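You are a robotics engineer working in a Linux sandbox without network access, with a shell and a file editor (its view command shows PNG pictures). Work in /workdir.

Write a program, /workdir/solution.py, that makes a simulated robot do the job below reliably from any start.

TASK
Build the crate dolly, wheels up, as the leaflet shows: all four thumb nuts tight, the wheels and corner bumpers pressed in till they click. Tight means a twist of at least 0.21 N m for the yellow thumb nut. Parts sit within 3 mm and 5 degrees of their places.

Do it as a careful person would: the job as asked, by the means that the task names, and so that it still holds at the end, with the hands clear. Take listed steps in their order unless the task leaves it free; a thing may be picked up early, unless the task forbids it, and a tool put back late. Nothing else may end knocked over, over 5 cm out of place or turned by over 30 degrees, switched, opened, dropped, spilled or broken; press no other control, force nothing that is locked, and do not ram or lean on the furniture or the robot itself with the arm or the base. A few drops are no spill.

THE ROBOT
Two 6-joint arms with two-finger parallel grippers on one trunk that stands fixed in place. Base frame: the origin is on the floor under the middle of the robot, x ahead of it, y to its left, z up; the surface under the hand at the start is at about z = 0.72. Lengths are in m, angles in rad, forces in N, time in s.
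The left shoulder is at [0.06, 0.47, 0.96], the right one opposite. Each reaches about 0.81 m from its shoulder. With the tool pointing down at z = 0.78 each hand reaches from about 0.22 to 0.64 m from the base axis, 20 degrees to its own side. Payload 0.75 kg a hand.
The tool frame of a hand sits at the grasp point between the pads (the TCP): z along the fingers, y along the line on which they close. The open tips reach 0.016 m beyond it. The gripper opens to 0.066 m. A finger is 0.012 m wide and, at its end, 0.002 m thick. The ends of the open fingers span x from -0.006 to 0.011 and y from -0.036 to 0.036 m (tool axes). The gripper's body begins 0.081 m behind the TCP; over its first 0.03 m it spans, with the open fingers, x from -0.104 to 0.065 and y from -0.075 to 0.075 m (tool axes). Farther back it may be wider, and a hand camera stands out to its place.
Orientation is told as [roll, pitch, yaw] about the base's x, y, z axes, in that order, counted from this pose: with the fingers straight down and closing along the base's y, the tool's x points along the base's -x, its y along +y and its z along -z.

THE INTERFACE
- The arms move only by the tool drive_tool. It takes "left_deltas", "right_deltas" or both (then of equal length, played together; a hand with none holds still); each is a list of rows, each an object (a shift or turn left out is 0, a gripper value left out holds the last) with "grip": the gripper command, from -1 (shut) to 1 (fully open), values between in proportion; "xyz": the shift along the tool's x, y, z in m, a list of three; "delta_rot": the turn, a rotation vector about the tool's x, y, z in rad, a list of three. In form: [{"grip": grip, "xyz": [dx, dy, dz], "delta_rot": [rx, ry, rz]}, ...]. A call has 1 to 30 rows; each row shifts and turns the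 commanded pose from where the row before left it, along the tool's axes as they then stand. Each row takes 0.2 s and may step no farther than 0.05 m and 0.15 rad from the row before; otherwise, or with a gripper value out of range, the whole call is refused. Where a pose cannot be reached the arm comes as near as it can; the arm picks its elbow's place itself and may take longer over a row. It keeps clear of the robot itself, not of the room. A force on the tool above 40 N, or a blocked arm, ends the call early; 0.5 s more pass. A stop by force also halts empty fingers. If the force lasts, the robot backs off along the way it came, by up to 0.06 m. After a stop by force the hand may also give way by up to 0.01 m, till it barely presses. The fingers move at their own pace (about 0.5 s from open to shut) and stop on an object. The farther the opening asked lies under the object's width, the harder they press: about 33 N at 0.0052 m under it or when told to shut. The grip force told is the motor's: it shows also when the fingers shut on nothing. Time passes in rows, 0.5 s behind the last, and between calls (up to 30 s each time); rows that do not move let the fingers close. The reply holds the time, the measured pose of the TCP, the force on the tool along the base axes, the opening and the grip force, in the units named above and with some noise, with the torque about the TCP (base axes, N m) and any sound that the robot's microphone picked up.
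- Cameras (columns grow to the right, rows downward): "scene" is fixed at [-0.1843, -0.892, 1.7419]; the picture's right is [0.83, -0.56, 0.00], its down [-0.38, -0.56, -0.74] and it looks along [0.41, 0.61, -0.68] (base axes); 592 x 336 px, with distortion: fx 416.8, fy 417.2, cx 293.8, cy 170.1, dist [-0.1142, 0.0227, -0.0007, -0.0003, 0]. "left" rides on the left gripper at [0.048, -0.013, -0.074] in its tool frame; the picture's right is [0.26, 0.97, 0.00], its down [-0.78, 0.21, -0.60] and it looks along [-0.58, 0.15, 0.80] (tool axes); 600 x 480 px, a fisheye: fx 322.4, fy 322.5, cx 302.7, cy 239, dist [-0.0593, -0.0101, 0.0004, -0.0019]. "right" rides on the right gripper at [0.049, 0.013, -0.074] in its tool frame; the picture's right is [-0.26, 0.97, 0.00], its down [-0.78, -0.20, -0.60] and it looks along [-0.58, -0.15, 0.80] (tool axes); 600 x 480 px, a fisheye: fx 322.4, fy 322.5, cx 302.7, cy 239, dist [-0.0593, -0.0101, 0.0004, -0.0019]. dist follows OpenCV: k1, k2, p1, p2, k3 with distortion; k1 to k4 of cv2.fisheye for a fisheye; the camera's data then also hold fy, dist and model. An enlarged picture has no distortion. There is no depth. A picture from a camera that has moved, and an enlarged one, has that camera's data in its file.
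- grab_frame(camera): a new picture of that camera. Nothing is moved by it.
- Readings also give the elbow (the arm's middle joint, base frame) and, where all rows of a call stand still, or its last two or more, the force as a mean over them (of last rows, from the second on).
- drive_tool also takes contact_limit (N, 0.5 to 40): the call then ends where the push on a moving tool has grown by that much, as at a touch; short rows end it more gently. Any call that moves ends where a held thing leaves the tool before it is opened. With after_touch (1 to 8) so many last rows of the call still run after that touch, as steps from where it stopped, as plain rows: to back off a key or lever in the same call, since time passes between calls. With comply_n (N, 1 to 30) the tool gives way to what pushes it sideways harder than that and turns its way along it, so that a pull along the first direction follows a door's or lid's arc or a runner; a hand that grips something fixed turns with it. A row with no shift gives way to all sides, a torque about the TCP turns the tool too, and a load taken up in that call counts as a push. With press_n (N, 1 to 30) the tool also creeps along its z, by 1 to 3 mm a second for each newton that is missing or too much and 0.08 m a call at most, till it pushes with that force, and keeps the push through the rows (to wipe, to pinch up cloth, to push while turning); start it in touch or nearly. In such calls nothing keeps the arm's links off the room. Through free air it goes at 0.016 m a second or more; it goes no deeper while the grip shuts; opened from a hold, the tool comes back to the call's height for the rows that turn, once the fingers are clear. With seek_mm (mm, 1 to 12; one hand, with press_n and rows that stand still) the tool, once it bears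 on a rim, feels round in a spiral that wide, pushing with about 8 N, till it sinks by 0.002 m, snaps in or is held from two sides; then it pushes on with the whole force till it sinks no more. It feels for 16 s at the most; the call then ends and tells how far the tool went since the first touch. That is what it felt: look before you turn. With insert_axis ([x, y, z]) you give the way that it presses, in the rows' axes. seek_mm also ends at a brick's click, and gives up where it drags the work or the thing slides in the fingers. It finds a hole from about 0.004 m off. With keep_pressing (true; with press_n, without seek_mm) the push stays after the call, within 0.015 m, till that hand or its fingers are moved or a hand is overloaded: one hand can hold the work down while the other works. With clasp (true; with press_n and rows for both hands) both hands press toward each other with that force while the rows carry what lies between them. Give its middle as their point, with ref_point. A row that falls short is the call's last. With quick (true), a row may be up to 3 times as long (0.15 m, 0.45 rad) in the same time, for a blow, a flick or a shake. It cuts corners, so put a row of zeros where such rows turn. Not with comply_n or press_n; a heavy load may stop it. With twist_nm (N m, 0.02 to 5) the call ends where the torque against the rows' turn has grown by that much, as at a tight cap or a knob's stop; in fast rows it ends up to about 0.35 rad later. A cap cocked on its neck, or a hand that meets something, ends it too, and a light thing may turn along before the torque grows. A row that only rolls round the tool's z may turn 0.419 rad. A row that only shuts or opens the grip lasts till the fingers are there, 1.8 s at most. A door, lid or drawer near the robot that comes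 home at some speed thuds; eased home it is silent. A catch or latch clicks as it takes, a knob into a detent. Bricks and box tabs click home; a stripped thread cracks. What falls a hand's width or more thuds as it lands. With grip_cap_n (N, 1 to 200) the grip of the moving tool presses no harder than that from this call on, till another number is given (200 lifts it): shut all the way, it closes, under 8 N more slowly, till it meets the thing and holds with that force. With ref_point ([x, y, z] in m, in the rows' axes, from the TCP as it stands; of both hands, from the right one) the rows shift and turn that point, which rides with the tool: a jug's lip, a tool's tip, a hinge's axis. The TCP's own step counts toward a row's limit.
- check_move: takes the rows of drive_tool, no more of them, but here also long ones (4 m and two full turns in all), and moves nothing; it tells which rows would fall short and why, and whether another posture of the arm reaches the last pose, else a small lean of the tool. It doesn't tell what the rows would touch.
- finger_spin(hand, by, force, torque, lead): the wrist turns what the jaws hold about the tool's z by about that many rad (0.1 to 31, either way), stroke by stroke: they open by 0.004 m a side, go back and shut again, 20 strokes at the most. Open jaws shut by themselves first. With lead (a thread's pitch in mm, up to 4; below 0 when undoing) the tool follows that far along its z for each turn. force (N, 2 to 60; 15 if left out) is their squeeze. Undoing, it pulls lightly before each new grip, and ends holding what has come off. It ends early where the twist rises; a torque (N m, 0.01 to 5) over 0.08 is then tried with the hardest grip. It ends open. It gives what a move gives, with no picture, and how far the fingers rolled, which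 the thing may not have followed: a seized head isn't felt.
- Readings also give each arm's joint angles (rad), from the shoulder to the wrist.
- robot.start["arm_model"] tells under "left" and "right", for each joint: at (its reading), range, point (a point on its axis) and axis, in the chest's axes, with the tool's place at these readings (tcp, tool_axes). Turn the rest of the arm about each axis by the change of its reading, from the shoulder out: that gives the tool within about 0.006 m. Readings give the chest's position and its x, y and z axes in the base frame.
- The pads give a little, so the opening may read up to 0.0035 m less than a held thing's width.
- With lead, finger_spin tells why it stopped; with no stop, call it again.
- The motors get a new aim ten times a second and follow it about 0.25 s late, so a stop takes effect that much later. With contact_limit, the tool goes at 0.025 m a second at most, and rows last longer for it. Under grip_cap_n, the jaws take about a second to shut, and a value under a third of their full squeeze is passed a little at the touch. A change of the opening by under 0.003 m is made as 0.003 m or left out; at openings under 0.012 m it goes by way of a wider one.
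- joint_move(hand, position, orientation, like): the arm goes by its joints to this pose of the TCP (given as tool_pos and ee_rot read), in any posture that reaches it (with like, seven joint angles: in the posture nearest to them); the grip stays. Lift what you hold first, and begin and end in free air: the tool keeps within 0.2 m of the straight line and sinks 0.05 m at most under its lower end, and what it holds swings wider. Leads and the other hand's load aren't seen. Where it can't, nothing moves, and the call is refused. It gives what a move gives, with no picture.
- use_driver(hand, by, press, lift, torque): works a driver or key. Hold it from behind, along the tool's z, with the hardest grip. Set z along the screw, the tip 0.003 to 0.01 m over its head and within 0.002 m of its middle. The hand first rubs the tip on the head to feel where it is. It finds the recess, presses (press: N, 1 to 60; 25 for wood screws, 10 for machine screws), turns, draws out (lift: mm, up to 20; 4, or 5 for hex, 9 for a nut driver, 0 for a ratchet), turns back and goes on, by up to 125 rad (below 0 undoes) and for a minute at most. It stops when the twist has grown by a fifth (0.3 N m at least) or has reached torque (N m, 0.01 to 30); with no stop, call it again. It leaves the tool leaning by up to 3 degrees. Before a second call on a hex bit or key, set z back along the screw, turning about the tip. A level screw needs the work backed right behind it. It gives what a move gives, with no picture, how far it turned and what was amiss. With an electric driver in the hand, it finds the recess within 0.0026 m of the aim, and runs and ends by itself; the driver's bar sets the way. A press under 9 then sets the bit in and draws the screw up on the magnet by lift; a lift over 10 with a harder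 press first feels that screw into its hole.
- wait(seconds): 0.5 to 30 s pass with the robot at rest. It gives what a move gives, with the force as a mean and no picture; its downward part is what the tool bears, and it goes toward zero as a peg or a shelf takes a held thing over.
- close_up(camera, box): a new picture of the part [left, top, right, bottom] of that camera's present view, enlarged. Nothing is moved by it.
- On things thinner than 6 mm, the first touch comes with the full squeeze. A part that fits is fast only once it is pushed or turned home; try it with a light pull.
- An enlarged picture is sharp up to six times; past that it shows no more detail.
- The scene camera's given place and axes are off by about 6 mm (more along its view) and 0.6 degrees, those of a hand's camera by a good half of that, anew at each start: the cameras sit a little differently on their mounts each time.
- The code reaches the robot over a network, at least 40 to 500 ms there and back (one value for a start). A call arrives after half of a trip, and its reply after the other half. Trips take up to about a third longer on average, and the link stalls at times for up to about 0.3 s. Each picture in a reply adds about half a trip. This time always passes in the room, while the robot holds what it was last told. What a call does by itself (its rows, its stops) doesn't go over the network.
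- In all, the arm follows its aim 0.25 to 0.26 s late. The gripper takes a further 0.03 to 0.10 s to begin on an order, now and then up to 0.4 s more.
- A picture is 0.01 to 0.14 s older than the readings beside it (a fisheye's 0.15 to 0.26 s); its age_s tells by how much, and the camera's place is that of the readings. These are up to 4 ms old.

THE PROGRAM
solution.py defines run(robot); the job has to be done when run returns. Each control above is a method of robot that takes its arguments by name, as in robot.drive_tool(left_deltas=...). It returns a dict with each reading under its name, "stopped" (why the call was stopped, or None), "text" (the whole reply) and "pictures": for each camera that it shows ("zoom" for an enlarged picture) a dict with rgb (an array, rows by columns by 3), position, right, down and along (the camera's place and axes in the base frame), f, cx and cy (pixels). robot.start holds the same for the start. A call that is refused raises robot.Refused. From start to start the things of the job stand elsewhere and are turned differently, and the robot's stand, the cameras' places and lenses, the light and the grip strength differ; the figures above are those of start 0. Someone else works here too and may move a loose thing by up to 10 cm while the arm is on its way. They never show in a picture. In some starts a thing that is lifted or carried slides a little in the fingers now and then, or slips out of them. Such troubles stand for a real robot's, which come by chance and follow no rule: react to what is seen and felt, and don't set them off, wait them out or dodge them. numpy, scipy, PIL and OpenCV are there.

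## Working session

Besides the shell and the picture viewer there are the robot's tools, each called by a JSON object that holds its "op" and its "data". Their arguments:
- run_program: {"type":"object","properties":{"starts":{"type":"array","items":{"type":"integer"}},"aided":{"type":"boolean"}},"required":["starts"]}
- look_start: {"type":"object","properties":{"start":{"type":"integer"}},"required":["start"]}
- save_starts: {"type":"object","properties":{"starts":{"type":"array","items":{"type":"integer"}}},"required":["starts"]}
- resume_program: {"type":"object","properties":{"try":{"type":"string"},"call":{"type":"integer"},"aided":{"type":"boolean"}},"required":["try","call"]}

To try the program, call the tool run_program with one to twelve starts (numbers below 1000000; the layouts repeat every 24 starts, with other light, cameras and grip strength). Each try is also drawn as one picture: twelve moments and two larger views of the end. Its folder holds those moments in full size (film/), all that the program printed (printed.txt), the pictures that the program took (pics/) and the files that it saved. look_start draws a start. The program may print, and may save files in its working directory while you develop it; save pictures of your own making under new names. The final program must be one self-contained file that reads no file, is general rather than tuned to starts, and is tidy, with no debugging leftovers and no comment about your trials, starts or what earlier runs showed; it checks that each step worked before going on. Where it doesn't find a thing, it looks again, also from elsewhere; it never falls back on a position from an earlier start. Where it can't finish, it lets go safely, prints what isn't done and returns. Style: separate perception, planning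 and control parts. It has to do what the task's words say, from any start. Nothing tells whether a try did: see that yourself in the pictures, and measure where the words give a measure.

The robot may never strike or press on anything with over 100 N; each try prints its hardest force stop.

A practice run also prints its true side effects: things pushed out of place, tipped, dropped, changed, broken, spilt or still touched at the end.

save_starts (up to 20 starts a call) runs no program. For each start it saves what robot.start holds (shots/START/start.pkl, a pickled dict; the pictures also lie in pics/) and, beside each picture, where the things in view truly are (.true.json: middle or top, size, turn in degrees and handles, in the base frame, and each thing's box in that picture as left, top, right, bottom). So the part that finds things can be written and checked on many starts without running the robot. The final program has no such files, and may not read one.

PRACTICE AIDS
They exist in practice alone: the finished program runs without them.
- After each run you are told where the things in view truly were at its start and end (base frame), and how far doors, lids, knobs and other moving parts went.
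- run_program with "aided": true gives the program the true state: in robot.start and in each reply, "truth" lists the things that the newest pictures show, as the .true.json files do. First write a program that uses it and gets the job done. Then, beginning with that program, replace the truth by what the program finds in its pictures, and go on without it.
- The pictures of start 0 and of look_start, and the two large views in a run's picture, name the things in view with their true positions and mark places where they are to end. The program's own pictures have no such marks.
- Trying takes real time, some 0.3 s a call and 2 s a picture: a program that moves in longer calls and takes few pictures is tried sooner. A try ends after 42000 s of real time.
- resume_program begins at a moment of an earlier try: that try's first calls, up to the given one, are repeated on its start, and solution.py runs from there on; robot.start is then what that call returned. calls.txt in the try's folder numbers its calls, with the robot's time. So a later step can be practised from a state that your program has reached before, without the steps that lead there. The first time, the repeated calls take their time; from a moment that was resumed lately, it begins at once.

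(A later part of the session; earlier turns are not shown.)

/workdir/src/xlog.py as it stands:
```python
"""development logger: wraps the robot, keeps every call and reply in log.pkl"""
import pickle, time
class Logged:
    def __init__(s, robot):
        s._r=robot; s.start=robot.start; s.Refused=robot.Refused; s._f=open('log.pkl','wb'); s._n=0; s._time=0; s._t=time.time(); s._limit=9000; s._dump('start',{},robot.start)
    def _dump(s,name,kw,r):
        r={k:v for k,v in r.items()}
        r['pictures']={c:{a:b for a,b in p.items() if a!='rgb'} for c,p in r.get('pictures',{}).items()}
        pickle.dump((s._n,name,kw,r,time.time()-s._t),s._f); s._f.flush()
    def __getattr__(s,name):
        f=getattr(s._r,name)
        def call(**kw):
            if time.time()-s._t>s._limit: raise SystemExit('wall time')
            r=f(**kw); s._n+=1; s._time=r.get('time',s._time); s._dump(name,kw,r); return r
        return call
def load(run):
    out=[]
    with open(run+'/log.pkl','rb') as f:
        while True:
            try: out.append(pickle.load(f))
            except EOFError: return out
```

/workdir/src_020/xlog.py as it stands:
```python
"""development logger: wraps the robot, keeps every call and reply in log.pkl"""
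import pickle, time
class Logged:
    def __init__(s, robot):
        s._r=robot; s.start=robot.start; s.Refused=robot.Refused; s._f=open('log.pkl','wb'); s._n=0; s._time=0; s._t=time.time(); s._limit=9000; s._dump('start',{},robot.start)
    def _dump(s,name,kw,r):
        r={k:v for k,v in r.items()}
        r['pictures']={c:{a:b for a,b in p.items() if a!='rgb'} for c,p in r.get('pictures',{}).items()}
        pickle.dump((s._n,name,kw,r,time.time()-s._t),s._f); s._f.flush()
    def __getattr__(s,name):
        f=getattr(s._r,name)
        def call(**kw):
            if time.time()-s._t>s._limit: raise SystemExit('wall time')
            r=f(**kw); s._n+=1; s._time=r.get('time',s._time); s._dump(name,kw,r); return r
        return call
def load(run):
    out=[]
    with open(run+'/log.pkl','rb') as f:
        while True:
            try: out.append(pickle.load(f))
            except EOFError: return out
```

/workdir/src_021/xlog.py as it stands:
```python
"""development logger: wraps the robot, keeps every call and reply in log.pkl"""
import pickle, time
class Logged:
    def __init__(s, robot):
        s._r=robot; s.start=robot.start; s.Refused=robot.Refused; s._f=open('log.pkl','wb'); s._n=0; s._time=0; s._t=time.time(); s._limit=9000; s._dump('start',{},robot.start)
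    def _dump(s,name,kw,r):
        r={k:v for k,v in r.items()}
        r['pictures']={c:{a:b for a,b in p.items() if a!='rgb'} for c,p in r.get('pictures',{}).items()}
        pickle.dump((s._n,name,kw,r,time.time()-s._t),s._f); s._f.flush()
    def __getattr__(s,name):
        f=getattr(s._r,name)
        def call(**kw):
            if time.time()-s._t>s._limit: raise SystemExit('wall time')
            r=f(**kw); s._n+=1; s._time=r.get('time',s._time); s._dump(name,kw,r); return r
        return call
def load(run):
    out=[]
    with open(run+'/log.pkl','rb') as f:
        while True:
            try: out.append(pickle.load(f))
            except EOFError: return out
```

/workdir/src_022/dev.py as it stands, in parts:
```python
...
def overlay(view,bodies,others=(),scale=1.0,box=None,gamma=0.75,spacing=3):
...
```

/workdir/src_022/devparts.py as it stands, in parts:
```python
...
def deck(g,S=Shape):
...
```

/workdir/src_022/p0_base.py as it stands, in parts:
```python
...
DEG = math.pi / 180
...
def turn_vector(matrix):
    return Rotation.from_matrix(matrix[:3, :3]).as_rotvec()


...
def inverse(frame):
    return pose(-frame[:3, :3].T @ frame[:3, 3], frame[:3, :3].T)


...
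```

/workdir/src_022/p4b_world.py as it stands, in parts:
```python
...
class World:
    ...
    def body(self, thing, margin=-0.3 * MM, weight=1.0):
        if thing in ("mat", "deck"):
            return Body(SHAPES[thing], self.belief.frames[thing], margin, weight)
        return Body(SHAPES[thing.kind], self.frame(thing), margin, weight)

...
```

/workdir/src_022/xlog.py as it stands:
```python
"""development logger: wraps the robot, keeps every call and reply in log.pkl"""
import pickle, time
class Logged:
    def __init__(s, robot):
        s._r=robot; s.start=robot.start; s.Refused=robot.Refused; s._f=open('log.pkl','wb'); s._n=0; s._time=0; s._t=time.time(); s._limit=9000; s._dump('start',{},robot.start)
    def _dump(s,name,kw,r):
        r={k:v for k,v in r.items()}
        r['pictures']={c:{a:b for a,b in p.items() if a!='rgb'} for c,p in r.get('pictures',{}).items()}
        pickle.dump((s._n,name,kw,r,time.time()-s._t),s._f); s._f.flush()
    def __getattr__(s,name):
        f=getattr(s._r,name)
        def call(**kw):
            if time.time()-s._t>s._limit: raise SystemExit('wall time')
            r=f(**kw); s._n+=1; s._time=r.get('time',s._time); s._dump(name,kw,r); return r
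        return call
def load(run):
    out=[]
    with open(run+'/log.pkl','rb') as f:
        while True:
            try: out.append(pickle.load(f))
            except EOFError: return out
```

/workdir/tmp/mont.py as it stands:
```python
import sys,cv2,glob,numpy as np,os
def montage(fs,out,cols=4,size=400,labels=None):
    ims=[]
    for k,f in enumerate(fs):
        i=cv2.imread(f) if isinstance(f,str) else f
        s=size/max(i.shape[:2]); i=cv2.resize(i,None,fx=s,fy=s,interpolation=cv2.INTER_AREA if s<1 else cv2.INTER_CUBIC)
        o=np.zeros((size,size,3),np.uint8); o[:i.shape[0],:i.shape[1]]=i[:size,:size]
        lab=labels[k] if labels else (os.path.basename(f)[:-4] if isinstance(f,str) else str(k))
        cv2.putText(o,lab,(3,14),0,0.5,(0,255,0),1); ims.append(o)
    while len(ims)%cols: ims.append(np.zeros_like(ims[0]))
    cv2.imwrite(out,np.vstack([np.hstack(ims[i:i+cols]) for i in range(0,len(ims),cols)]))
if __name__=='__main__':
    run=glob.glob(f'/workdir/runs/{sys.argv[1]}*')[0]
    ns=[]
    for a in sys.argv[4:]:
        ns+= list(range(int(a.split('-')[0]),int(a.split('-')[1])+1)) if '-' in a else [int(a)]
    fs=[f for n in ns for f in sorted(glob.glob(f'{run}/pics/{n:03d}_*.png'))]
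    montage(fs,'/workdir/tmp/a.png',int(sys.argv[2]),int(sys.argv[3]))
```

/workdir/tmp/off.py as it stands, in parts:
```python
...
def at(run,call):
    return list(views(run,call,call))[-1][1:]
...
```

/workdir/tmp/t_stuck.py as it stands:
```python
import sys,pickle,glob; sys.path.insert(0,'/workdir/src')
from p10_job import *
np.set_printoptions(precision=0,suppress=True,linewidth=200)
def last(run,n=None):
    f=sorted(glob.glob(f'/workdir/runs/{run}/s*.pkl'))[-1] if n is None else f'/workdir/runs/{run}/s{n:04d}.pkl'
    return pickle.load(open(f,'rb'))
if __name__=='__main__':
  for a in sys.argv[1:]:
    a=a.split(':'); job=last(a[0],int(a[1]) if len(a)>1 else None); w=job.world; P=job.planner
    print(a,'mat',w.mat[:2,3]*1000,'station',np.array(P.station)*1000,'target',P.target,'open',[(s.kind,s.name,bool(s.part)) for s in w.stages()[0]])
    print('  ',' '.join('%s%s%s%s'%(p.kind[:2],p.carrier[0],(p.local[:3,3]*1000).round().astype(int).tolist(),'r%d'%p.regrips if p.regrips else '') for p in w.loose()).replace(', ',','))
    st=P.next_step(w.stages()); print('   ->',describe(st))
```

View /workdir/runs/022_start70/film.png

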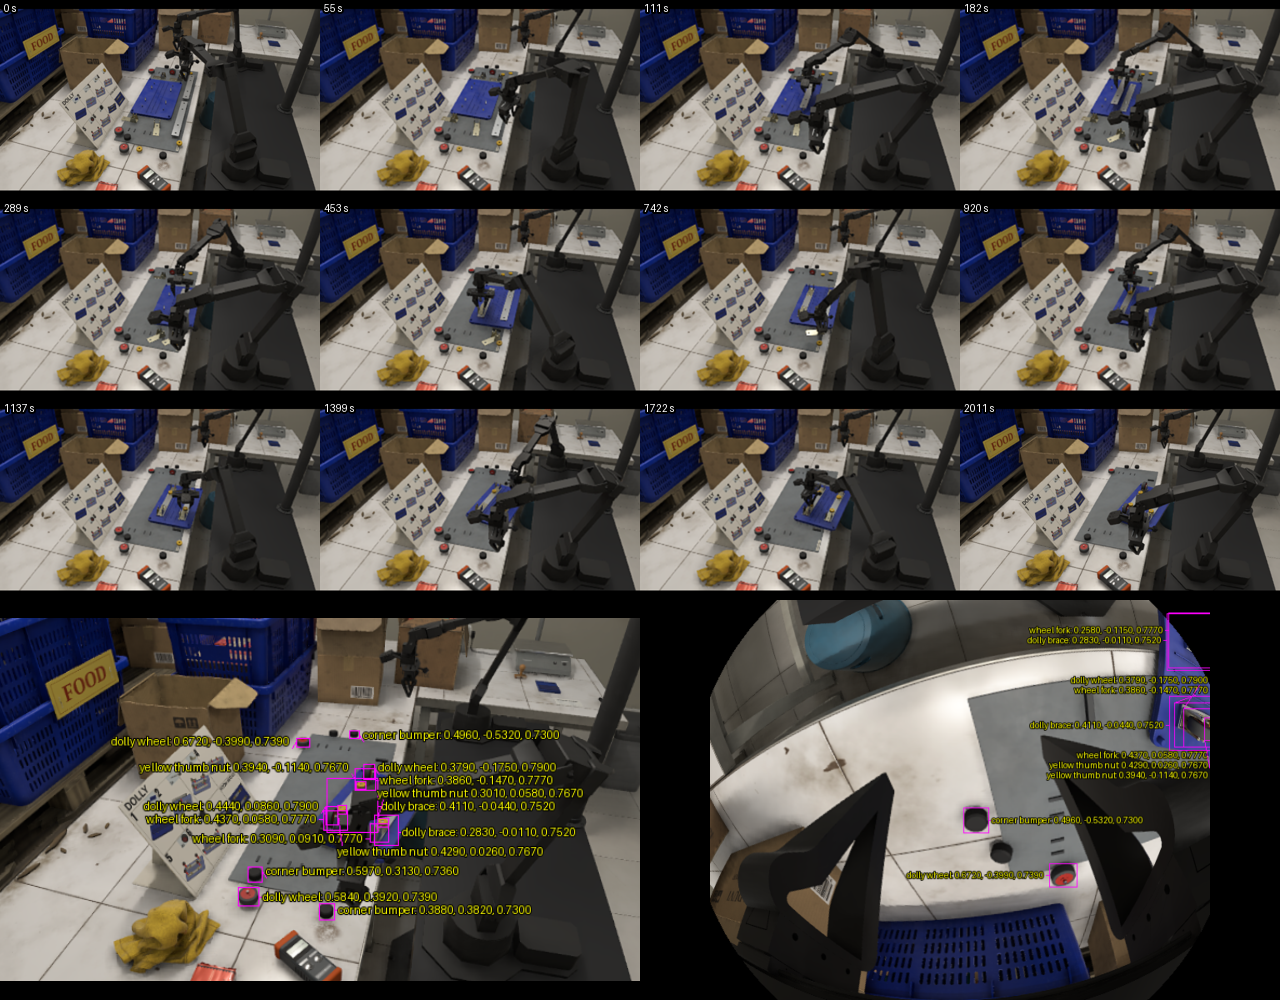

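```bash
cd /workdir; awk '$1>=1024 && $1<=1142' runs/022_start70/x.txt | grep -v "anchor mat" | cut -c1-190
```

```text
1026   anchor deck 0.53 1208 [ -0.4  -0.2  -0.7   0.4  -0.8 -16.7] 
1026   refit nut 0.63 110 [  0.4   0.2  -0.9 -12.1  -3.3   0.2]
1026   verify nut far left [ 0.4  1.  12.6]
1029   on nut 28.30 [-0.4 -0.  -0.2  1.1  3.6 -2.6]
1030   turn -2.62 lag 8 twist 0.05 [-5.4  7.6 13. ] 28.30 [-0.6 -0.   0.2]
1031   turn -2.32 lag 26 twist 0.29 [-4.5  5.4 10. ] 28.30 [-1.7  1.9  0.4]
1032   anchor deck 0.54 1033 [  1.2  -1.7  -0.4 -10.6  -2.1 -54.6] 
1032   turned 54.75
1033   turn -2.24 lag 27 twist 0.28 [ 2.3 -3.5 16.6] 28.30 [-1.2  0.2  1.1]
1034   anchor deck 0.52 1037 [  1.2   0.3  -1.3 -15.6   7.9 -16.3] doubt 4
1034   turned 76.33
1035   turn -2.16 lag 37 twist 0.33 [ 10.3 -13.3   5.5] 28.30 [0.4 2.9 0.8]
1036   anchor deck 0.52 1112 [ -1.   -2.8  -0.8  -1.6  -6.3 -15.1] 
1036   turned 89.75
1039   anchor deck 0.56 1263 [ 0.5 -0.8  0.6 14.9 -0.3  6.3] 
1039   refit nut 0.72 88 [ 0.   0.3 -0.9 -4.7  1.3  0.3]
1039   verify nut far left [0.3 0.  4.9]
1039 CHECKPOINT t=1760 cpu=117
1039 STEP carry right wheel [  15.3 -328.5   24.9] grip 0 cost 0.0 to far right
1041 go left 23 [305.  500.  955.7] lean 0 q [ 1.1 -2.9 22.4  0.4 12.2  0.9] miss [-2.6 -1.4  1.3  1.8 -3.4  0.2]
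1042 go right 11 [ 520.4 -409.5  822.7] lean 1 q [ 1.3  5.6 15.8  0.2 10.4  0.9] miss [ 1.9 -3.6 -0.2 -3.5 -1.6 -1.9]
1044   refit wheel 0.63 105 [-0.4  0.3  0.3 -3.1  0.2 -6.4]
1046   refit wheel 0.62 127 [ 0.1 -0.1 -0.  -1.5 -0.4  1.3]
1048   at grip [ 0.6 -0.2  0.2  1.6 -5.  -0.5]
1049   gripped 19.00 26.30
1051 go right 12 [ 388.2 -172.7  859. ] lean 0 q [ 7.4  4.4 16.5  0.  10.9 -6.3] miss [ 2.3 -2.  -0.2  1.   0.7 -6.5]
1052   anchor deck 0.64 929 [ 2.4  0.2  1.2 -6.3  1.1  4.3] 
1052   refit wheel 0.68 82 [-0.1 -0.3  0.6 -3.9 10.5  4.8]
1054   anchor deck 0.62 948 [ 0.   0.2 -0.  -1.4  0.6  0.2] 
1054   refit wheel 0.77 84 [0.  0.  0.  1.5 3.4 0.9]
1055   lined up [-0.3  0.5  0.4  0.4 -5.5  1.1]
1056   lower 28.50 lag 0.42 [0.3 0.5 3.2]
1057   lower 20.63 lag 0.38 [1.4 0.5 2.6]
1058   lower 12.75 lag 1.05 [0.9 0.4 2.9]
1059   lower 4.87 lag 0.41 [0.8 1.5 3.1]
1060   lower -3.00 lag 3.59 [-2.  -1.9 11.7]
1061   anchor deck 0.61 941 [ 0.2 -0.4 -0.  -0.   1.2 -0.1] 
1061   refit wheel 0.49 81 [ 0.1  0.  -0.1  3.6  4.2  0. ]
1061   down [0.7 0.2 3.8] [-2.  -1.9 11.7]
1064   anchor deck 0.59 1187 [ -1.9  -0.5  -0.1   0.5   1.  -10.3] 
1064   refit wheel 0.54 107 [ 0.5  1.5 -0.4 -0.9 -2.1 -2.5]
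1064   verify wheel far right [ 1.6 -0.4  3.4]
1064 CHECKPOINT t=1802 cpu=120
1064 STEP fasten right wheel far right cost 0.0
1066 go right 17 [ 382.6 -175.6  847. ] lean 0 q [  7.4   4.4  16.8   0.   10.5 -21.8] miss [-1.3 -1.8 -1.6 -0.5  6.4  2.5]
1067   anchor deck 0.62 1220 [ 1.   0.1  0.3 -0.6 -4.3 -1.7] 
1067   refit wheel 0.66 108 [ 0.2  0.8  0.1 -0.9 -5.3 -0.5]
1067   verify wheel far right [0.9 0.1 5.3]
1073   press 10 [ 1.4  0.3 13.3] [-0.1 -0.   0. ] miss [-1.  -0.8 -1.6 -4.7  4.   0.2] 0
1074   press 17 [ 1.8  0.8 20.5] [-0.1 -0.   0. ] miss [-1.1 -0.7 -1.5 -4.7  4.   0.2] 1
1076 CHECKPOINT t=1820 cpu=121
1076 STEP carry left wheel [161.9 369.4  19.2] grip 11 cost 9.2 to far left
1079 go right 21 [ 305.  -500.   955.7] lean 0 q [-1.2 -3.1 22.5  0.  12.4 -1.4] miss [ 1.8 -1.  -0.2 -0.  -0.1 -0.6]
1081 go left 17 [652.4 283.8 794.5] lean 40 q [-5.   9.4 11.3  8.5  8.7 16. ] miss [-1.2 -0.9 -0.8  7.4  2.  -7.4]
1082   refit wheel 0.71 228 [-0.1 -0.5  0.1 -2.6  6.   9.4]
1084   refit wheel 0.66 288 [ 0.   0.2 -0.   3.9  9.3  0.1]
1086   at grip [ 0.2 -0.3 -0.8 -3.7 -5.8 -2.2]
1087   gripped 48.80 25.70
1090 go left 32 [445.7  84.7 843. ] lean 52 q [-10.5   6.2  16.9  13.6   7.8 -17.1] miss [-1.4 -0.3 -2.9  6.   7.7  1. ]
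1091   anchor deck 0.65 383 [ 1.4  1.1 -0.  10.1 -5.6 11.6] 
1091   refit wheel 0.59 286 [ 0.5  0.4 -1.1  2.2  3.9 11. ]
1093   anchor deck 0.62 391 [ 0.1 -0.2  0.3 -0.7 -2.4  1.4] 
1093   refit wheel 0.57 289 [-0.1  0.   0.  -0.5 -2.2  1.4]
1096   lined up [-0.2 -0.4 -0.1 -0.7  1.9  3. ]
1097   lower 28.50 lag 0.28 [-4.1  6.4  3.3]
1098   lower 20.63 lag 1.09 [-3.7  4.1  2.7]
1099   lower 12.75 lag 1.87 [-2.3  2.8  3.6]
1100   lower 4.87 lag 0.76 [-3.8  6.3  3.7]
1101   lower -3.00 lag 3.36 [-5.3  8.   6.7]
1102   anchor deck 0.47 759 [ 0.4 -0.3  0.1  0.6  2.4 -5.2] 
1102   refit wheel 0.62 188 [ 0.3  0.  -0.   0.7  2.4  1.7]
1102   down [ 1.6  0.3 11.8] [-5.3  8.   6.7]
1105   anchor deck 0.56 485 [ 1.5  0.4  0.1  2.4  9.1 -2.4] 
1105   refit wheel 0.74 192 [  0.6   0.    0.1  -2.2 -12.1   5. ]
1105   verify wheel far left [ 0.6  0.1 13.3]
1105 CHECKPOINT t=1876 cpu=124
1105 STEP fasten left wheel far left cost 0.0
1107 go left 15 [458.3  85.7 847.1] lean 1 q [ -7.8   8.4   9.7   0.3  13.8 -10.9] miss [-0.7 -2.2 -1.2  4.2 -3.9 -2.8]
1108   anchor deck 0.54 766 [-1.7  0.2  0.3 -2.4 -8.2 -5.1] 
1108   refit wheel 0.68 117 [ 0.9 -0.  -0.3 -0.3 -5.2 10.4]
1108   verify wheel far left [ 0.9 -0.3 11.6]
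1112   press 10 [-7.1  7.5  9.4] [-0.2 -0.2 -0. ] miss [ 0.6 -1.   1.9 -3.4 -0.6  2.4] 0
1113   press 17 [-6.3  6.6 15. ] [-0.1 -0.2 -0. ] miss [ 0.4 -1.1  2.3 -1.5 -3.1  0.4] 0
1114   press 23 [-1.   2.2 20.4] [-0.1  0.1 -0. ] miss [ 0.4 -1.1  2.3 -1.5 -3.2 -1.6] 1
1116 CHECKPOINT t=1893 cpu=124
1116 STEP Shift(station=(-0.05, 0.0), pitch=-15)
1117 go left 18 [305.  500.  955.7] lean 0 q [ 1.1 -3.  22.5  0.4 12.3  0.9] miss [-0.2  0.1  0.6  1.7 -2.2  2. ]
1119 go left 14 [301.1 176.4 809.7] lean 15 q [-8.3  4.9 17.9 -1.1 11.2 -5.1] miss [ 0.1 -0.9 -0.8  3.9  4.9  7.7]
1120   anchor deck 0.66 270 [  0.8   2.2  -1.8 -10.   -9.4 -13.3] 
1122   anchor deck 0.61 283 [ 0.1  0.4 -0.7 -6.1 -3.  -2. ] 
1128 go right 16 [ 206.1 -183.   807.5] lean 14 q [ 9.6  2.9 21.5  3.3  8.5  9.6] miss [ 1.3 -1.2 -0.5 -1.6  1.3 -1.7]
1129   anchor deck 0.48 359 [  2.2  -1.2  -0.8  -8.2 -12.6  12.2] doubt 2
1131   anchor deck FAILED 0.35 350
1131   anchor deck FAILED 0.36 344
1131 TROUBLE the deck is not where it was
1131 CHECKPOINT t=1920 cpu=126
1133 go right 17 [ 305.  -500.   955.7] lean 0 q [-1.2 -3.1 22.5 -0.  12.4 -1.4] miss [ 1.4  0.1 -0.5  5.1 -1.1 -4. ]
1134 go left 11 [430.   91.3 941.6] lean 10 q [-8.4  5.2 12.2  1.2 12.8 -5.1] miss [ 0.5 -1.8 -0.3 -2.6 -3.1 -1. ]
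1136 go left 17 [305.  500.  955.7] lean 0 q [ 1.1 -3.  22.4  0.4 12.3  0.9] miss [-2.5 -1.2 -0.4  3.7 -3.1 -1.9]
1137 go right 13 [ 471.4 -227.3  947.1] lean 0 q [ 5.4  4.4 13.3  0.  14.1  2.5] miss [ 2.  -2.  -0.3 -0.2  2.1 -2.5]
1139   anchor deck 0.90 69 [-0.4  3.3 -4.6  5.8 10.8 20.1] 
1139 CHECKPOINT t=1938 cpu=126
1139 STEP None
1141 go right 12 [ 650.7 -414.9  830.5] lean 10 q [ 1.   8.7  9.7 -0.1 11.7  0.2] miss [ 2.4  0.1 -0.9  3.2 -4.9  1.4]
1142   refit wheel 0.78 167 [-0.1  0.2  0.1  0.5  0.9 -6.8]
1142   refit bumper 0.90 57 [ -0.1  -0.8  -0.1 -11.5  -0.6  -7.5]
```

```bash
cd /workdir/tmp; cat > t_deck.py <<'EOF'
from t_stuck import *
run=sys.argv[1]
for f in sorted(glob.glob(f'/workdir/runs/{run}/s*.pkl')):
    job=pickle.load(open(f,'rb')); w=job.world
    loc=inverse(w.mat)@w.deck
    print(f[-8:-4],(loc[:3,3]*1000).round(1),(turn_vector(loc)/DEG).round(1).tolist(),'world',(w.deck[:3,3]*1000).round())
EOF
python3 t_deck.py 022_start70; cat ../src/p1b_kit.py | head -80
```

```text
0036 [40.  0. 16.] [0.0, 0.1, -0.0] world [540. -80. 742.]
0066 [40. -0. 15.] [0.2, -0.2, 0.0] world [539. -81. 742.]
0083 [40. -0. 15.] [0.2, -0.2, -0.0] world [539. -80. 742.]
0104 [40.  0. 16.] [0.1, -0.1, -0.3] world [539. -80. 742.]
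0123 [40. -0. 15.] [0.1, -0.1, -0.3] world [539. -80. 742.]
0150 [-93.  55.  20.] [-0.0, 1.9, -0.1] world [406. -25. 746.]
0164 [-94.  56.  20.] [-0.0, 2.1, -0.1] world [405. -25. 746.]
0168 [-94.  56.  20.] [-0.0, 2.0, -0.1] world [405. -25. 746.]
0170 [-94.  56.  20.] [0.0, 2.1, -0.1] world [405. -25. 746.]
0176 [-94.  56.  20.] [-0.0, 2.1, -0.1] world [405. -25. 746.]
0202 [-94.  55.  20.] [-0.0, 2.2, -0.4] world [406. -26. 746.]
0228 [-94.  54.  20.] [0.1, 2.2, -0.4] world [405. -26. 747.]
0259 [-94.  55.  21.] [-0.0, 2.4, -0.6] world [405. -25. 747.]
0290 [-95.  56.  21.] [-0.0, 2.3, -0.5] world [404. -25. 747.]
0303 [-94.  55.  21.] [-0.0, 2.4, -0.6] world [405. -26. 747.]
0352 [-94.  55.  21.] [-0.0, 2.2, -0.5] world [405. -25. 747.]
0363 [-94.  55.  21.] [0.0, 2.2, -0.5] world [405. -25. 747.]
0388 [-94.  55.  21.] [-0.1, 2.1, -0.4] world [405. -26. 747.]
0417 [-94.  55.  21.] [-0.1, 2.3, -0.6] world [405. -26. 747.]
0447 [-94.  54.  21.] [-0.1, 2.4, -0.9] world [405. -26. 747.]
0550 [-93.  51.  21.] [0.1, 2.1, -5.1] world [406. -30. 747.]
0581 [-94.  51.  20.] [0.1, 2.1, -5.0] world [405. -29. 746.]
0687 [-100.   49.   19.] [0.3, 2.0, -11.3] world [400. -32. 745.]
0709 [-100.   50.   22.] [-0.4, 1.8, -11.1] world [399. -30. 748.]
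0813 [-101.   44.   21.] [-0.4, 2.1, -13.9] world [398. -36. 747.]
0841 [-94.  55.  20.] [-0.1, 2.1, -0.0] world [405. -25. 746.]
0909 [-94.  55.  21.] [0.4, 2.7, 0.0] world [405. -26. 747.]
0937 [-136.   44.   21.] [-0.1, -0.2, -0.2] world [363. -37. 747.]
1039 [-145.   51.   21.] [0.2, 0.0, -13.4] world [354. -30. 747.]
1064 [-145.   51.   22.] [0.1, 0.2, -13.7] world [355. -30. 748.]
1076 [-145.   52.   22.] [0.1, 0.2, -13.8] world [355. -30. 748.]
1105 [-143.   51.   22.] [0.4, 0.7, -13.9] world [356. -30. 747.]
1116 [-144.   52.   22.] [0.4, 0.4, -14.1] world [356. -30. 747.]
1131 [-145.   52.   22.] [-0.3, -0.6, -14.9] world [355. -29. 748.]
1139 [-226.   83.   20.] [0.4, 0.6, -14.0] world [274.   2. 745.]
1146 [-226.   83.   20.] [0.4, 0.6, -14.0] world [274.   2. 745.]
1152 [-226.   83.   20.] [0.4, 0.6, -14.0] world [274.   2. 745.]
1158 [-226.   83.   20.] [0.4, 0.6, -14.0] world [274.   2. 745.]
from p0_base import *
from p1_shape import *
from p2_kin import *
# ======================================================================
# The kit and the hand: shapes and sizes
# ======================================================================

TABLE_TOP = 0.720
MAT_THICKNESS, DECK_THICKNESS, SLAB = 6 * MM, 16 * MM, 10 * MM
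MAT_TOP = TABLE_TOP + MAT_THICKNESS
ROW, STUD, PIN = 66 * MM, 72 * MM, 135 * MM
PEG_X, PEG_Y = 112 * MM, 187 * MM
DECK_HALF = np.array([125, 200]) * MM
STUD_HEIGHT, PEG_HEIGHT = 26 * MM, 12.8 * MM
BRACE_HALF = np.array([19.9, 155]) * MM
BRACE_THICKNESS, PLATE_THICKNESS = 8 * MM, 3 * MM
AXLE_HEIGHT, CHEEK_HEIGHT = 33.5 * MM, 42 * MM
WHEEL_RADIUS, AXLE_REACH = 25 * MM, 19 * MM
NUT_HEIGHT, BUMPER_HEIGHT = 16 * MM, 21 * MM
TIP = 15.7 * MM
TIP_MIDDLE = 5 * MM
PADS = np.array([TIP_MIDDLE, 0, 9 * MM])
FULL_WIDTH = 66 * MM
CORNERS = [(sx, sy) for sx in (1, -1) for sy in (1, -1)]
Z_TO_X = np.array([[0.0, 0, 1], [1, 0, 0], [0, 1, 0]])


def millimetres(values):
    return np.array(values, float) * MM


def deck_shape():
    """Origin in the middle of the face that carries the studs; y along the rows."""
    shape = Shape("blue", step=1.5 * MM)
    shape.loft([rounded_rectangle(*(DECK_HALF - inset), 16 * MM - inset, z)
                for inset, z in ((0, -SLAB), (0, -0.8 * MM), (0.8 * MM, 0))], ())
    on_corner = (np.abs(shape.edges[:, :2]) > DECK_HALF - 16 * MM).all(1)
    shape.edges = shape.edges[on_corner | (shape.edges[:, 2] > -0.99 * SLAB)]
    for half in DECK_HALF - 16 * MM * np.eye(2):
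        lips = Shape("blue", step=1.5 * MM)
        lips.box(np.r_[-half, -DECK_THICKNESS], np.r_[half, -SLAB])
        shape.edges = np.vstack([shape.edges, lips.edges[lips.edges[:, 2] < -1.01 * SLAB]])
        shape.solids += lips.solids
    shape.colour, shape.weight = None, 0.12
    for x in (-28, 0, 28):
        shape.box(millimetres((x - 0.6, -180, 0)), millimetres((x + 0.6, 180, 4)))
    shape.step, shape.weight = 0.7 * MM, 2.0
    for sx, sy in CORNERS:
        for x, y, radius, height, chamfer in ((ROW, STUD, 3.8 * MM, STUD_HEIGHT, 0.7 * MM),
                                              (ROW, PIN, 3.75 * MM, 12.4 * MM, 1.05 * MM),
                                              (PEG_X, PEG_Y, 5.7 * MM, PEG_HEIGHT, 1.2 * MM)):
            shape.lathe([(radius, 0), (radius, height - chamfer), (radius - chamfer, height)],
                        (2,), pose((sx * x, sy * y, 0)))
    return shape


def fixtures_shape():
    """The blocks for the braces and the chocks for the wheels, from the middle of the mat's top."""
    shape = Shape("dark", weight=0.5)
    for middle, half, height in FIXTURES:
        shape.box(np.r_[middle - half, 0], np.r_[middle + half, height])
    return shape


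def mat_shape():
    shape = fixtures_shape()
    shape.step, shape.weight = 2 * MM, 0.6
    shape.box(np.r_[-MAT_HALF, -MAT_THICKNESS], np.r_[MAT_HALF, 0])
    return shape


def brace_shape():
    """Origin in the middle of the underside; y along it."""
    shape = Shape()
    shape.box(np.r_[-BRACE_HALF, 0], np.r_[BRACE_HALF, BRACE_THICKNESS])
    shape.edges[:, 17] += 1.5 * (np.abs(shape.edges[:, 1]) > 154.9 * MM)
    shape.colour, shape.weight = "dark", 3.0
    for y in (-PIN, -STUD, STUD, PIN):
        shape.mark(4.2 * MM, pose((0, y, BRACE_THICKNESS)))
    return shape
```

```bash
cd /workdir/tmp; cat t_zoom.py
```

```text
import sys,glob,cv2,numpy as np
sys.path.insert(0,'/workdir/src'); sys.path.insert(0,'/workdir/tmp')
from xlog import load
from mont import montage
def pics(run):
    d='/workdir/runs/'+run; log=load(d); fs=sorted(glob.glob(d+'/pics/*.png'),key=lambda f:int(f.split('/')[-1].split('_')[0]))[3:]
    ns=[n for n,name,kw,r,t in log if name in('grab_frame','close_up')]
    return dict(zip(ns,fs))
if __name__=='__main__':
    P=pics(sys.argv[1]); box=[int(v) for v in sys.argv[2].split(',')]
    ns=[int(a) for a in sys.argv[3:]]
    montage([cv2.imread(P[n])[box[1]:box[3],box[0]:box[2]] for n in ns],'/workdir/tmp/a.png',min(3,len(ns)),400,[str(n) for n in ns])
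```

```bash
cd /workdir/tmp; cat > t_v.py <<'EOF'
from off import *
run=sys.argv[1]; ims=[]
for c in map(int,sys.argv[2:]):
    job,v=at(run,c); w=job.world
    im=overlay(v,[w.body('deck')]+[w.body(p) for p in w.parts if p.seat],())
    cv2.putText(im,str(c),(10,40),0,1.4,(0,255,255),3); ims.append(cv2.resize(im,(750,600)))
while len(ims)%2: ims.append(ims[0]*0)
cv2.imwrite('a.png',np.vstack([np.hstack(ims[k:k+2]) for k in range(0,len(ims),2)]))
EOF
python3 t_v.py 022_start70 1122 1129 1131 1139
```

```text
(no output)
```

View /workdir/tmp/a.png

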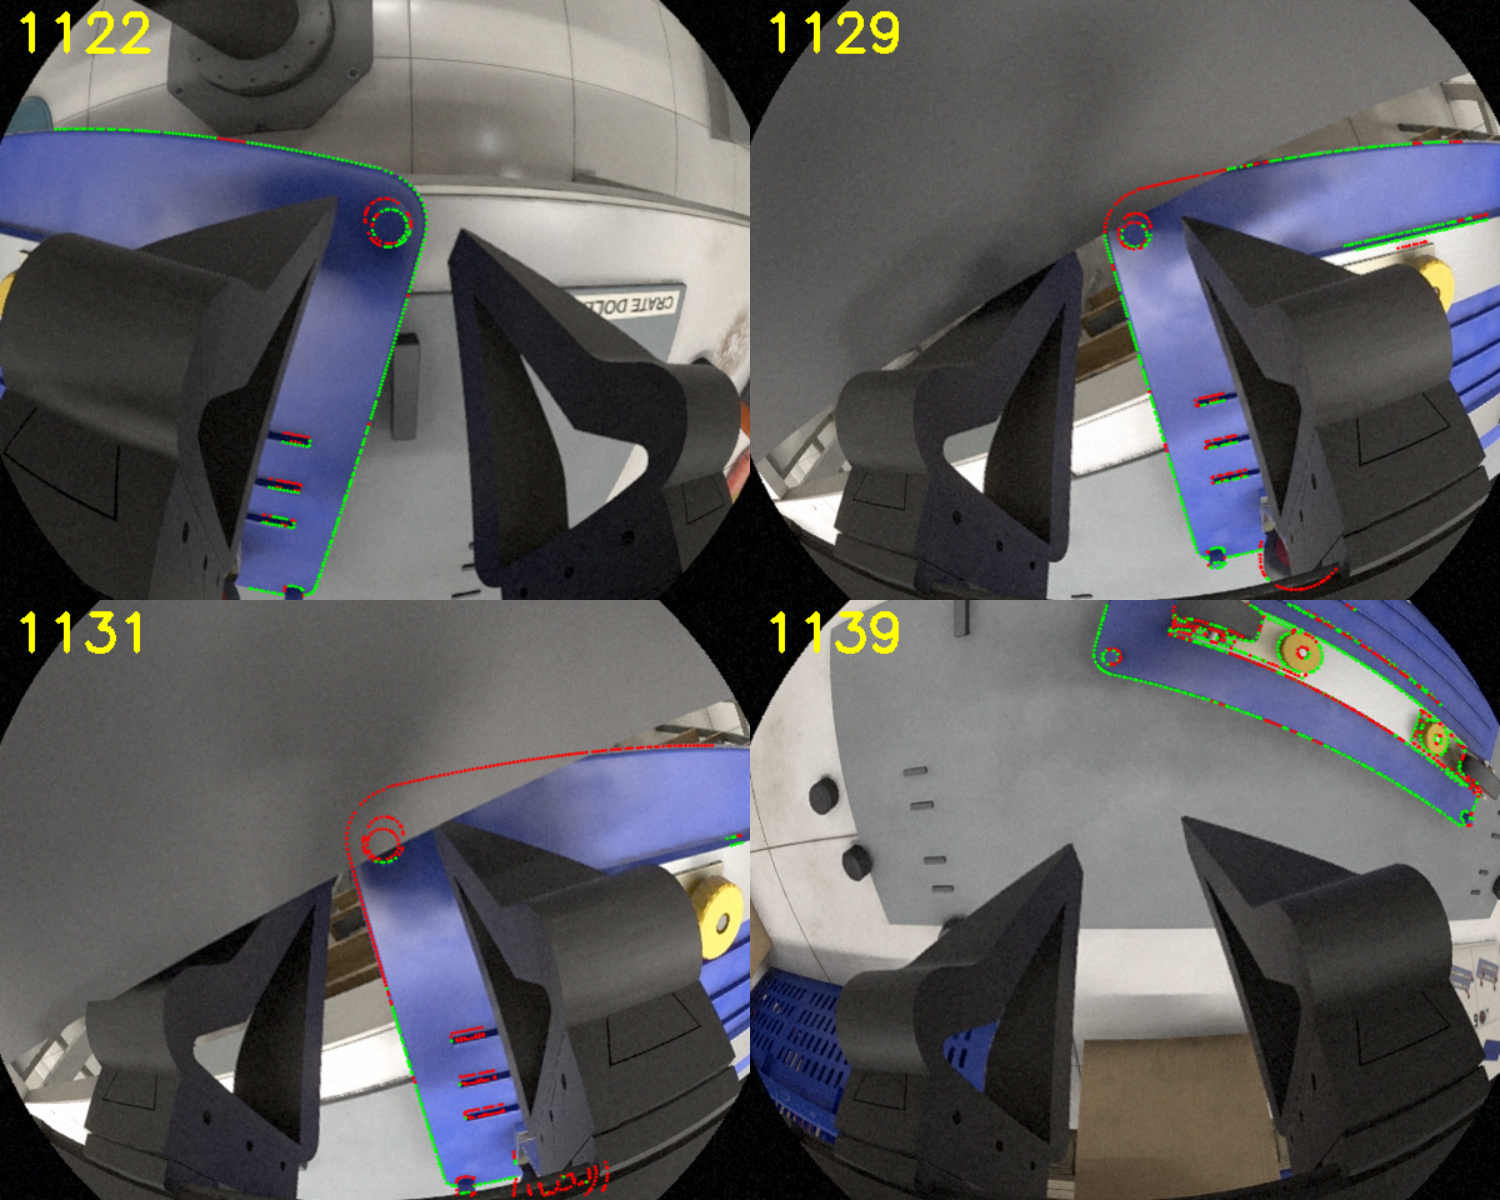

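```bash
cd /workdir/tmp; cat > t_tw.py <<'EOF'
import sys,glob,re,pickle
from t_stuck import *
for d in sorted(glob.glob(f'/workdir/runs/{sys.argv[1]}_start*')):
    L=[l.split() for l in open(d+'/x.txt')]
    cur=None
    def flush(n):
        if not cur: return
        def yaw(c):
            try: job=pickle.load(open(d+'/s%04d.pkl'%c,'rb'))
            except Exception: return np.zeros(3)
            loc=inverse(job.world.mat)@job.world.deck; return np.r_[loc[:2,3]*1000,turn_vector(loc)[2]/DEG]
        a,b=yaw(cur['n']),yaw(n)
        tw=cur['tw']; free=np.median([t for t in tw if t<.12]) if any(t<.12 for t in tw) else 0
        print(d[-2:],cur['name'],'calls',n-cur['n'],'st',a[:2].round(),'yaw %.0f->%.0f'%(a[2],b[2]),'free %.2f'%free,' '.join('%.2f'%t for t in tw if t>.15), cur.get('tr',''))
    for l in L:
        if len(l)>1 and l[1]=='CHECKPOINT': flush(int(l[0])); cur=None
        if len(l)>4 and l[1]=='STEP' and l[2]=='fasten' and l[4]=='nut': cur=dict(n=int(l[0]),name=' '.join([l[3][0],l[5],l[6]]),tw=[])
        if cur and len(l)>6 and l[1]=='turn': cur['tw'].append(float(l[6]))
        if cur and l[1]=='TROUBLE': cur['tr']=' '.join(l[1:12])
EOF
python3 t_tw.py 022
```

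```text
60 l far left calls 106 st [-94. -23.] yaw 0->-0 free 0.06 0.25 0.25 0.30 0.28 0.28 0.42 0.42 
60 r far right calls 91 st [-92. -26.] yaw -1->-3 free 0.04 0.24 0.28 0.38 0.44 0.42 
60 r near right calls 94 st [-91. -27.] yaw -3->-9 free 0.04 0.19 0.18 0.33 0.35 
60 l near left calls 97 st [-86. -31.] yaw -9->-9 free 0.05 0.22 0.18 0.26 0.37 0.35 0.44 0.41 
62 l far left calls 96 st [-95.  22.] yaw -1->-2 free 0.03 0.24 0.26 0.35 0.30 0.27 0.41 0.52 
62 r near right calls 101 st [-91.  22.] yaw -2->-2 free 0.04 0.16 0.36 0.37 0.42 0.54 
62 l near left calls 90 st [-88.  18.] yaw -2->-2 free 0.00 0.36 0.18 0.49 
62 r far right calls 98 st [-134.  -31.] yaw -0->-5 free 0.05 0.29 0.16 0.34 0.38 0.43 0.52 
63 r far right calls 90 st [-93. -20.] yaw -1->-4 free 0.04 0.17 0.23 0.16 0.16 0.40 0.35 0.60 
63 r near right calls 114 st [-86. -26.] yaw -5->-3 free 0.03 0.18 0.28 0.34 0.43 0.54 
63 l near left calls 108 st [-80. -30.] yaw -3->-1 free 0.08 0.22 0.22 0.33 0.37 0.40 0.41 0.46 
63 l far left calls 97 st [-49.  24.] yaw -1->-2 free 0.05 0.33 0.33 0.40 0.47 0.57 
64 r far right calls 90 st [-93. -23.] yaw -0->-0 free 0.05 0.20 0.45 0.19 0.41 0.55 
64 l far left calls 106 st [-92. -21.] yaw 0->1 free 0.05 0.18 0.39 0.24 0.38 0.46 0.52 
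64 r near right calls 125 st [-92. -19.] yaw 1->-2 free 0.05 0.20 0.26 0.27 0.36 0.25 0.31 0.41 0.33 0.32 0.29 0.25 0.16 0.36 0.24 0.36 0.31 TROUBLE stopped in row 4 (right hand): the held thing left
64 r near right calls 14 st [-90. -16.] yaw -2->-3 free 0.10 0.36 
64 l near left calls 101 st [-93. -31.] yaw -3->-3 free 0.06 0.33 0.37 0.48 
65 l near left calls 101 st [40. -0.] yaw -0->0 free 0.03 0.25 0.19 0.36 0.41 0.44 0.51 
65 r near right calls 112 st [40. -4.] yaw 0->1 free 0.05 0.21 0.20 0.20 0.27 0.30 0.37 0.44 0.45 
65 r far right calls 105 st [-50.  33.] yaw -0->-1 free 0.04 0.29 0.24 0.34 0.39 0.49 
65 l far left calls 106 st [-48.  33.] yaw -1->-2 free 0.05 0.21 0.25 0.28 0.25 0.20 0.52 
66 l far left calls 104 st [-91. -12.] yaw 0->-1 free 0.04 0.22 0.32 0.39 0.39 0.44 0.42 
66 r near right calls 112 st [-86. -10.] yaw -1->-3 free 0.06 0.26 0.26 0.30 0.37 0.43 0.52 
66 l near left calls 88 st [-74.  -6.] yaw -3->-3 free 0.02 0.31 0.40 0.51 
66 r far right calls 79 st [-135.  -58.] yaw 1->-2 free 0.04 0.34 0.32 0.41 
67 l near left calls 105 st [-92.  10.] yaw -1->-1 free 0.06 0.21 0.30 0.37 0.36 0.47 0.53 
67 r far right calls 143 st [-92.  13.] yaw -1->-2 free 0.05 0.20 0.25 0.18 0.25 0.21 0.25 0.31 0.33 0.43 0.51 
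67 r near right calls 120 st [-86.   8.] yaw -2->-0 free 0.03 0.18 0.24 0.26 0.34 0.24 0.38 0.42 0.48 
67 l far left calls 95 st [-133.   58.] yaw 1->1 free 0.04 0.25 0.26 0.33 0.41 0.48 
69 r far right calls 93 st [-95.   1.] yaw -0->3 free 0.04 0.25 0.24 0.31 0.29 0.27 0.29 0.35 0.45 0.50 
69 l far left calls 92 st [-91.   6.] yaw 3->4 free 0.05 0.26 0.32 0.33 0.44 0.54 
69 l near left calls 109 st [-92.   9.] yaw 4->3 free 0.03 0.18 0.23 0.23 0.25 0.35 0.38 0.41 0.47 
69 r near right calls 92 st [-89.   8.] yaw 3->0 free 0.07 0.22 0.19 0.19 0.39 0.48 
70 r far right calls 103 st [-94.  55.] yaw -1->-5 free 0.06 0.16 0.31 0.26 0.33 0.39 0.35 0.45 0.55 
70 l near left calls 106 st [-94.  51.] yaw -5->-11 free 0.04 0.16 0.22 0.29 0.33 0.28 0.32 0.25 0.25 0.39 0.42 
70 r near right calls 104 st [-100.   50.] yaw -11->-14 free 0.05 0.21 0.19 0.29 0.28 0.21 0.31 0.47 0.56 
70 l far left calls 102 st [-136.   44.] yaw -0->-13 free 0.05 0.29 0.28 0.33 
71 r far right calls 102 st [-93.  24.] yaw -0->2 free 0.04 0.25 0.34 0.41 0.40 0.27 0.52 
71 l far left calls 101 st [-87.  22.] yaw 2->5 free 0.03 0.37 0.37 0.29 0.36 0.44 
71 r near right calls 107 st [-75.  21.] yaw 5->4 free 0.03 0.35 0.32 0.40 0.49 
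71 l near left calls 105 st [-66.  24.] yaw 4->4 free 0.01 0.30 0.29 0.33 0.46 0.49 
```

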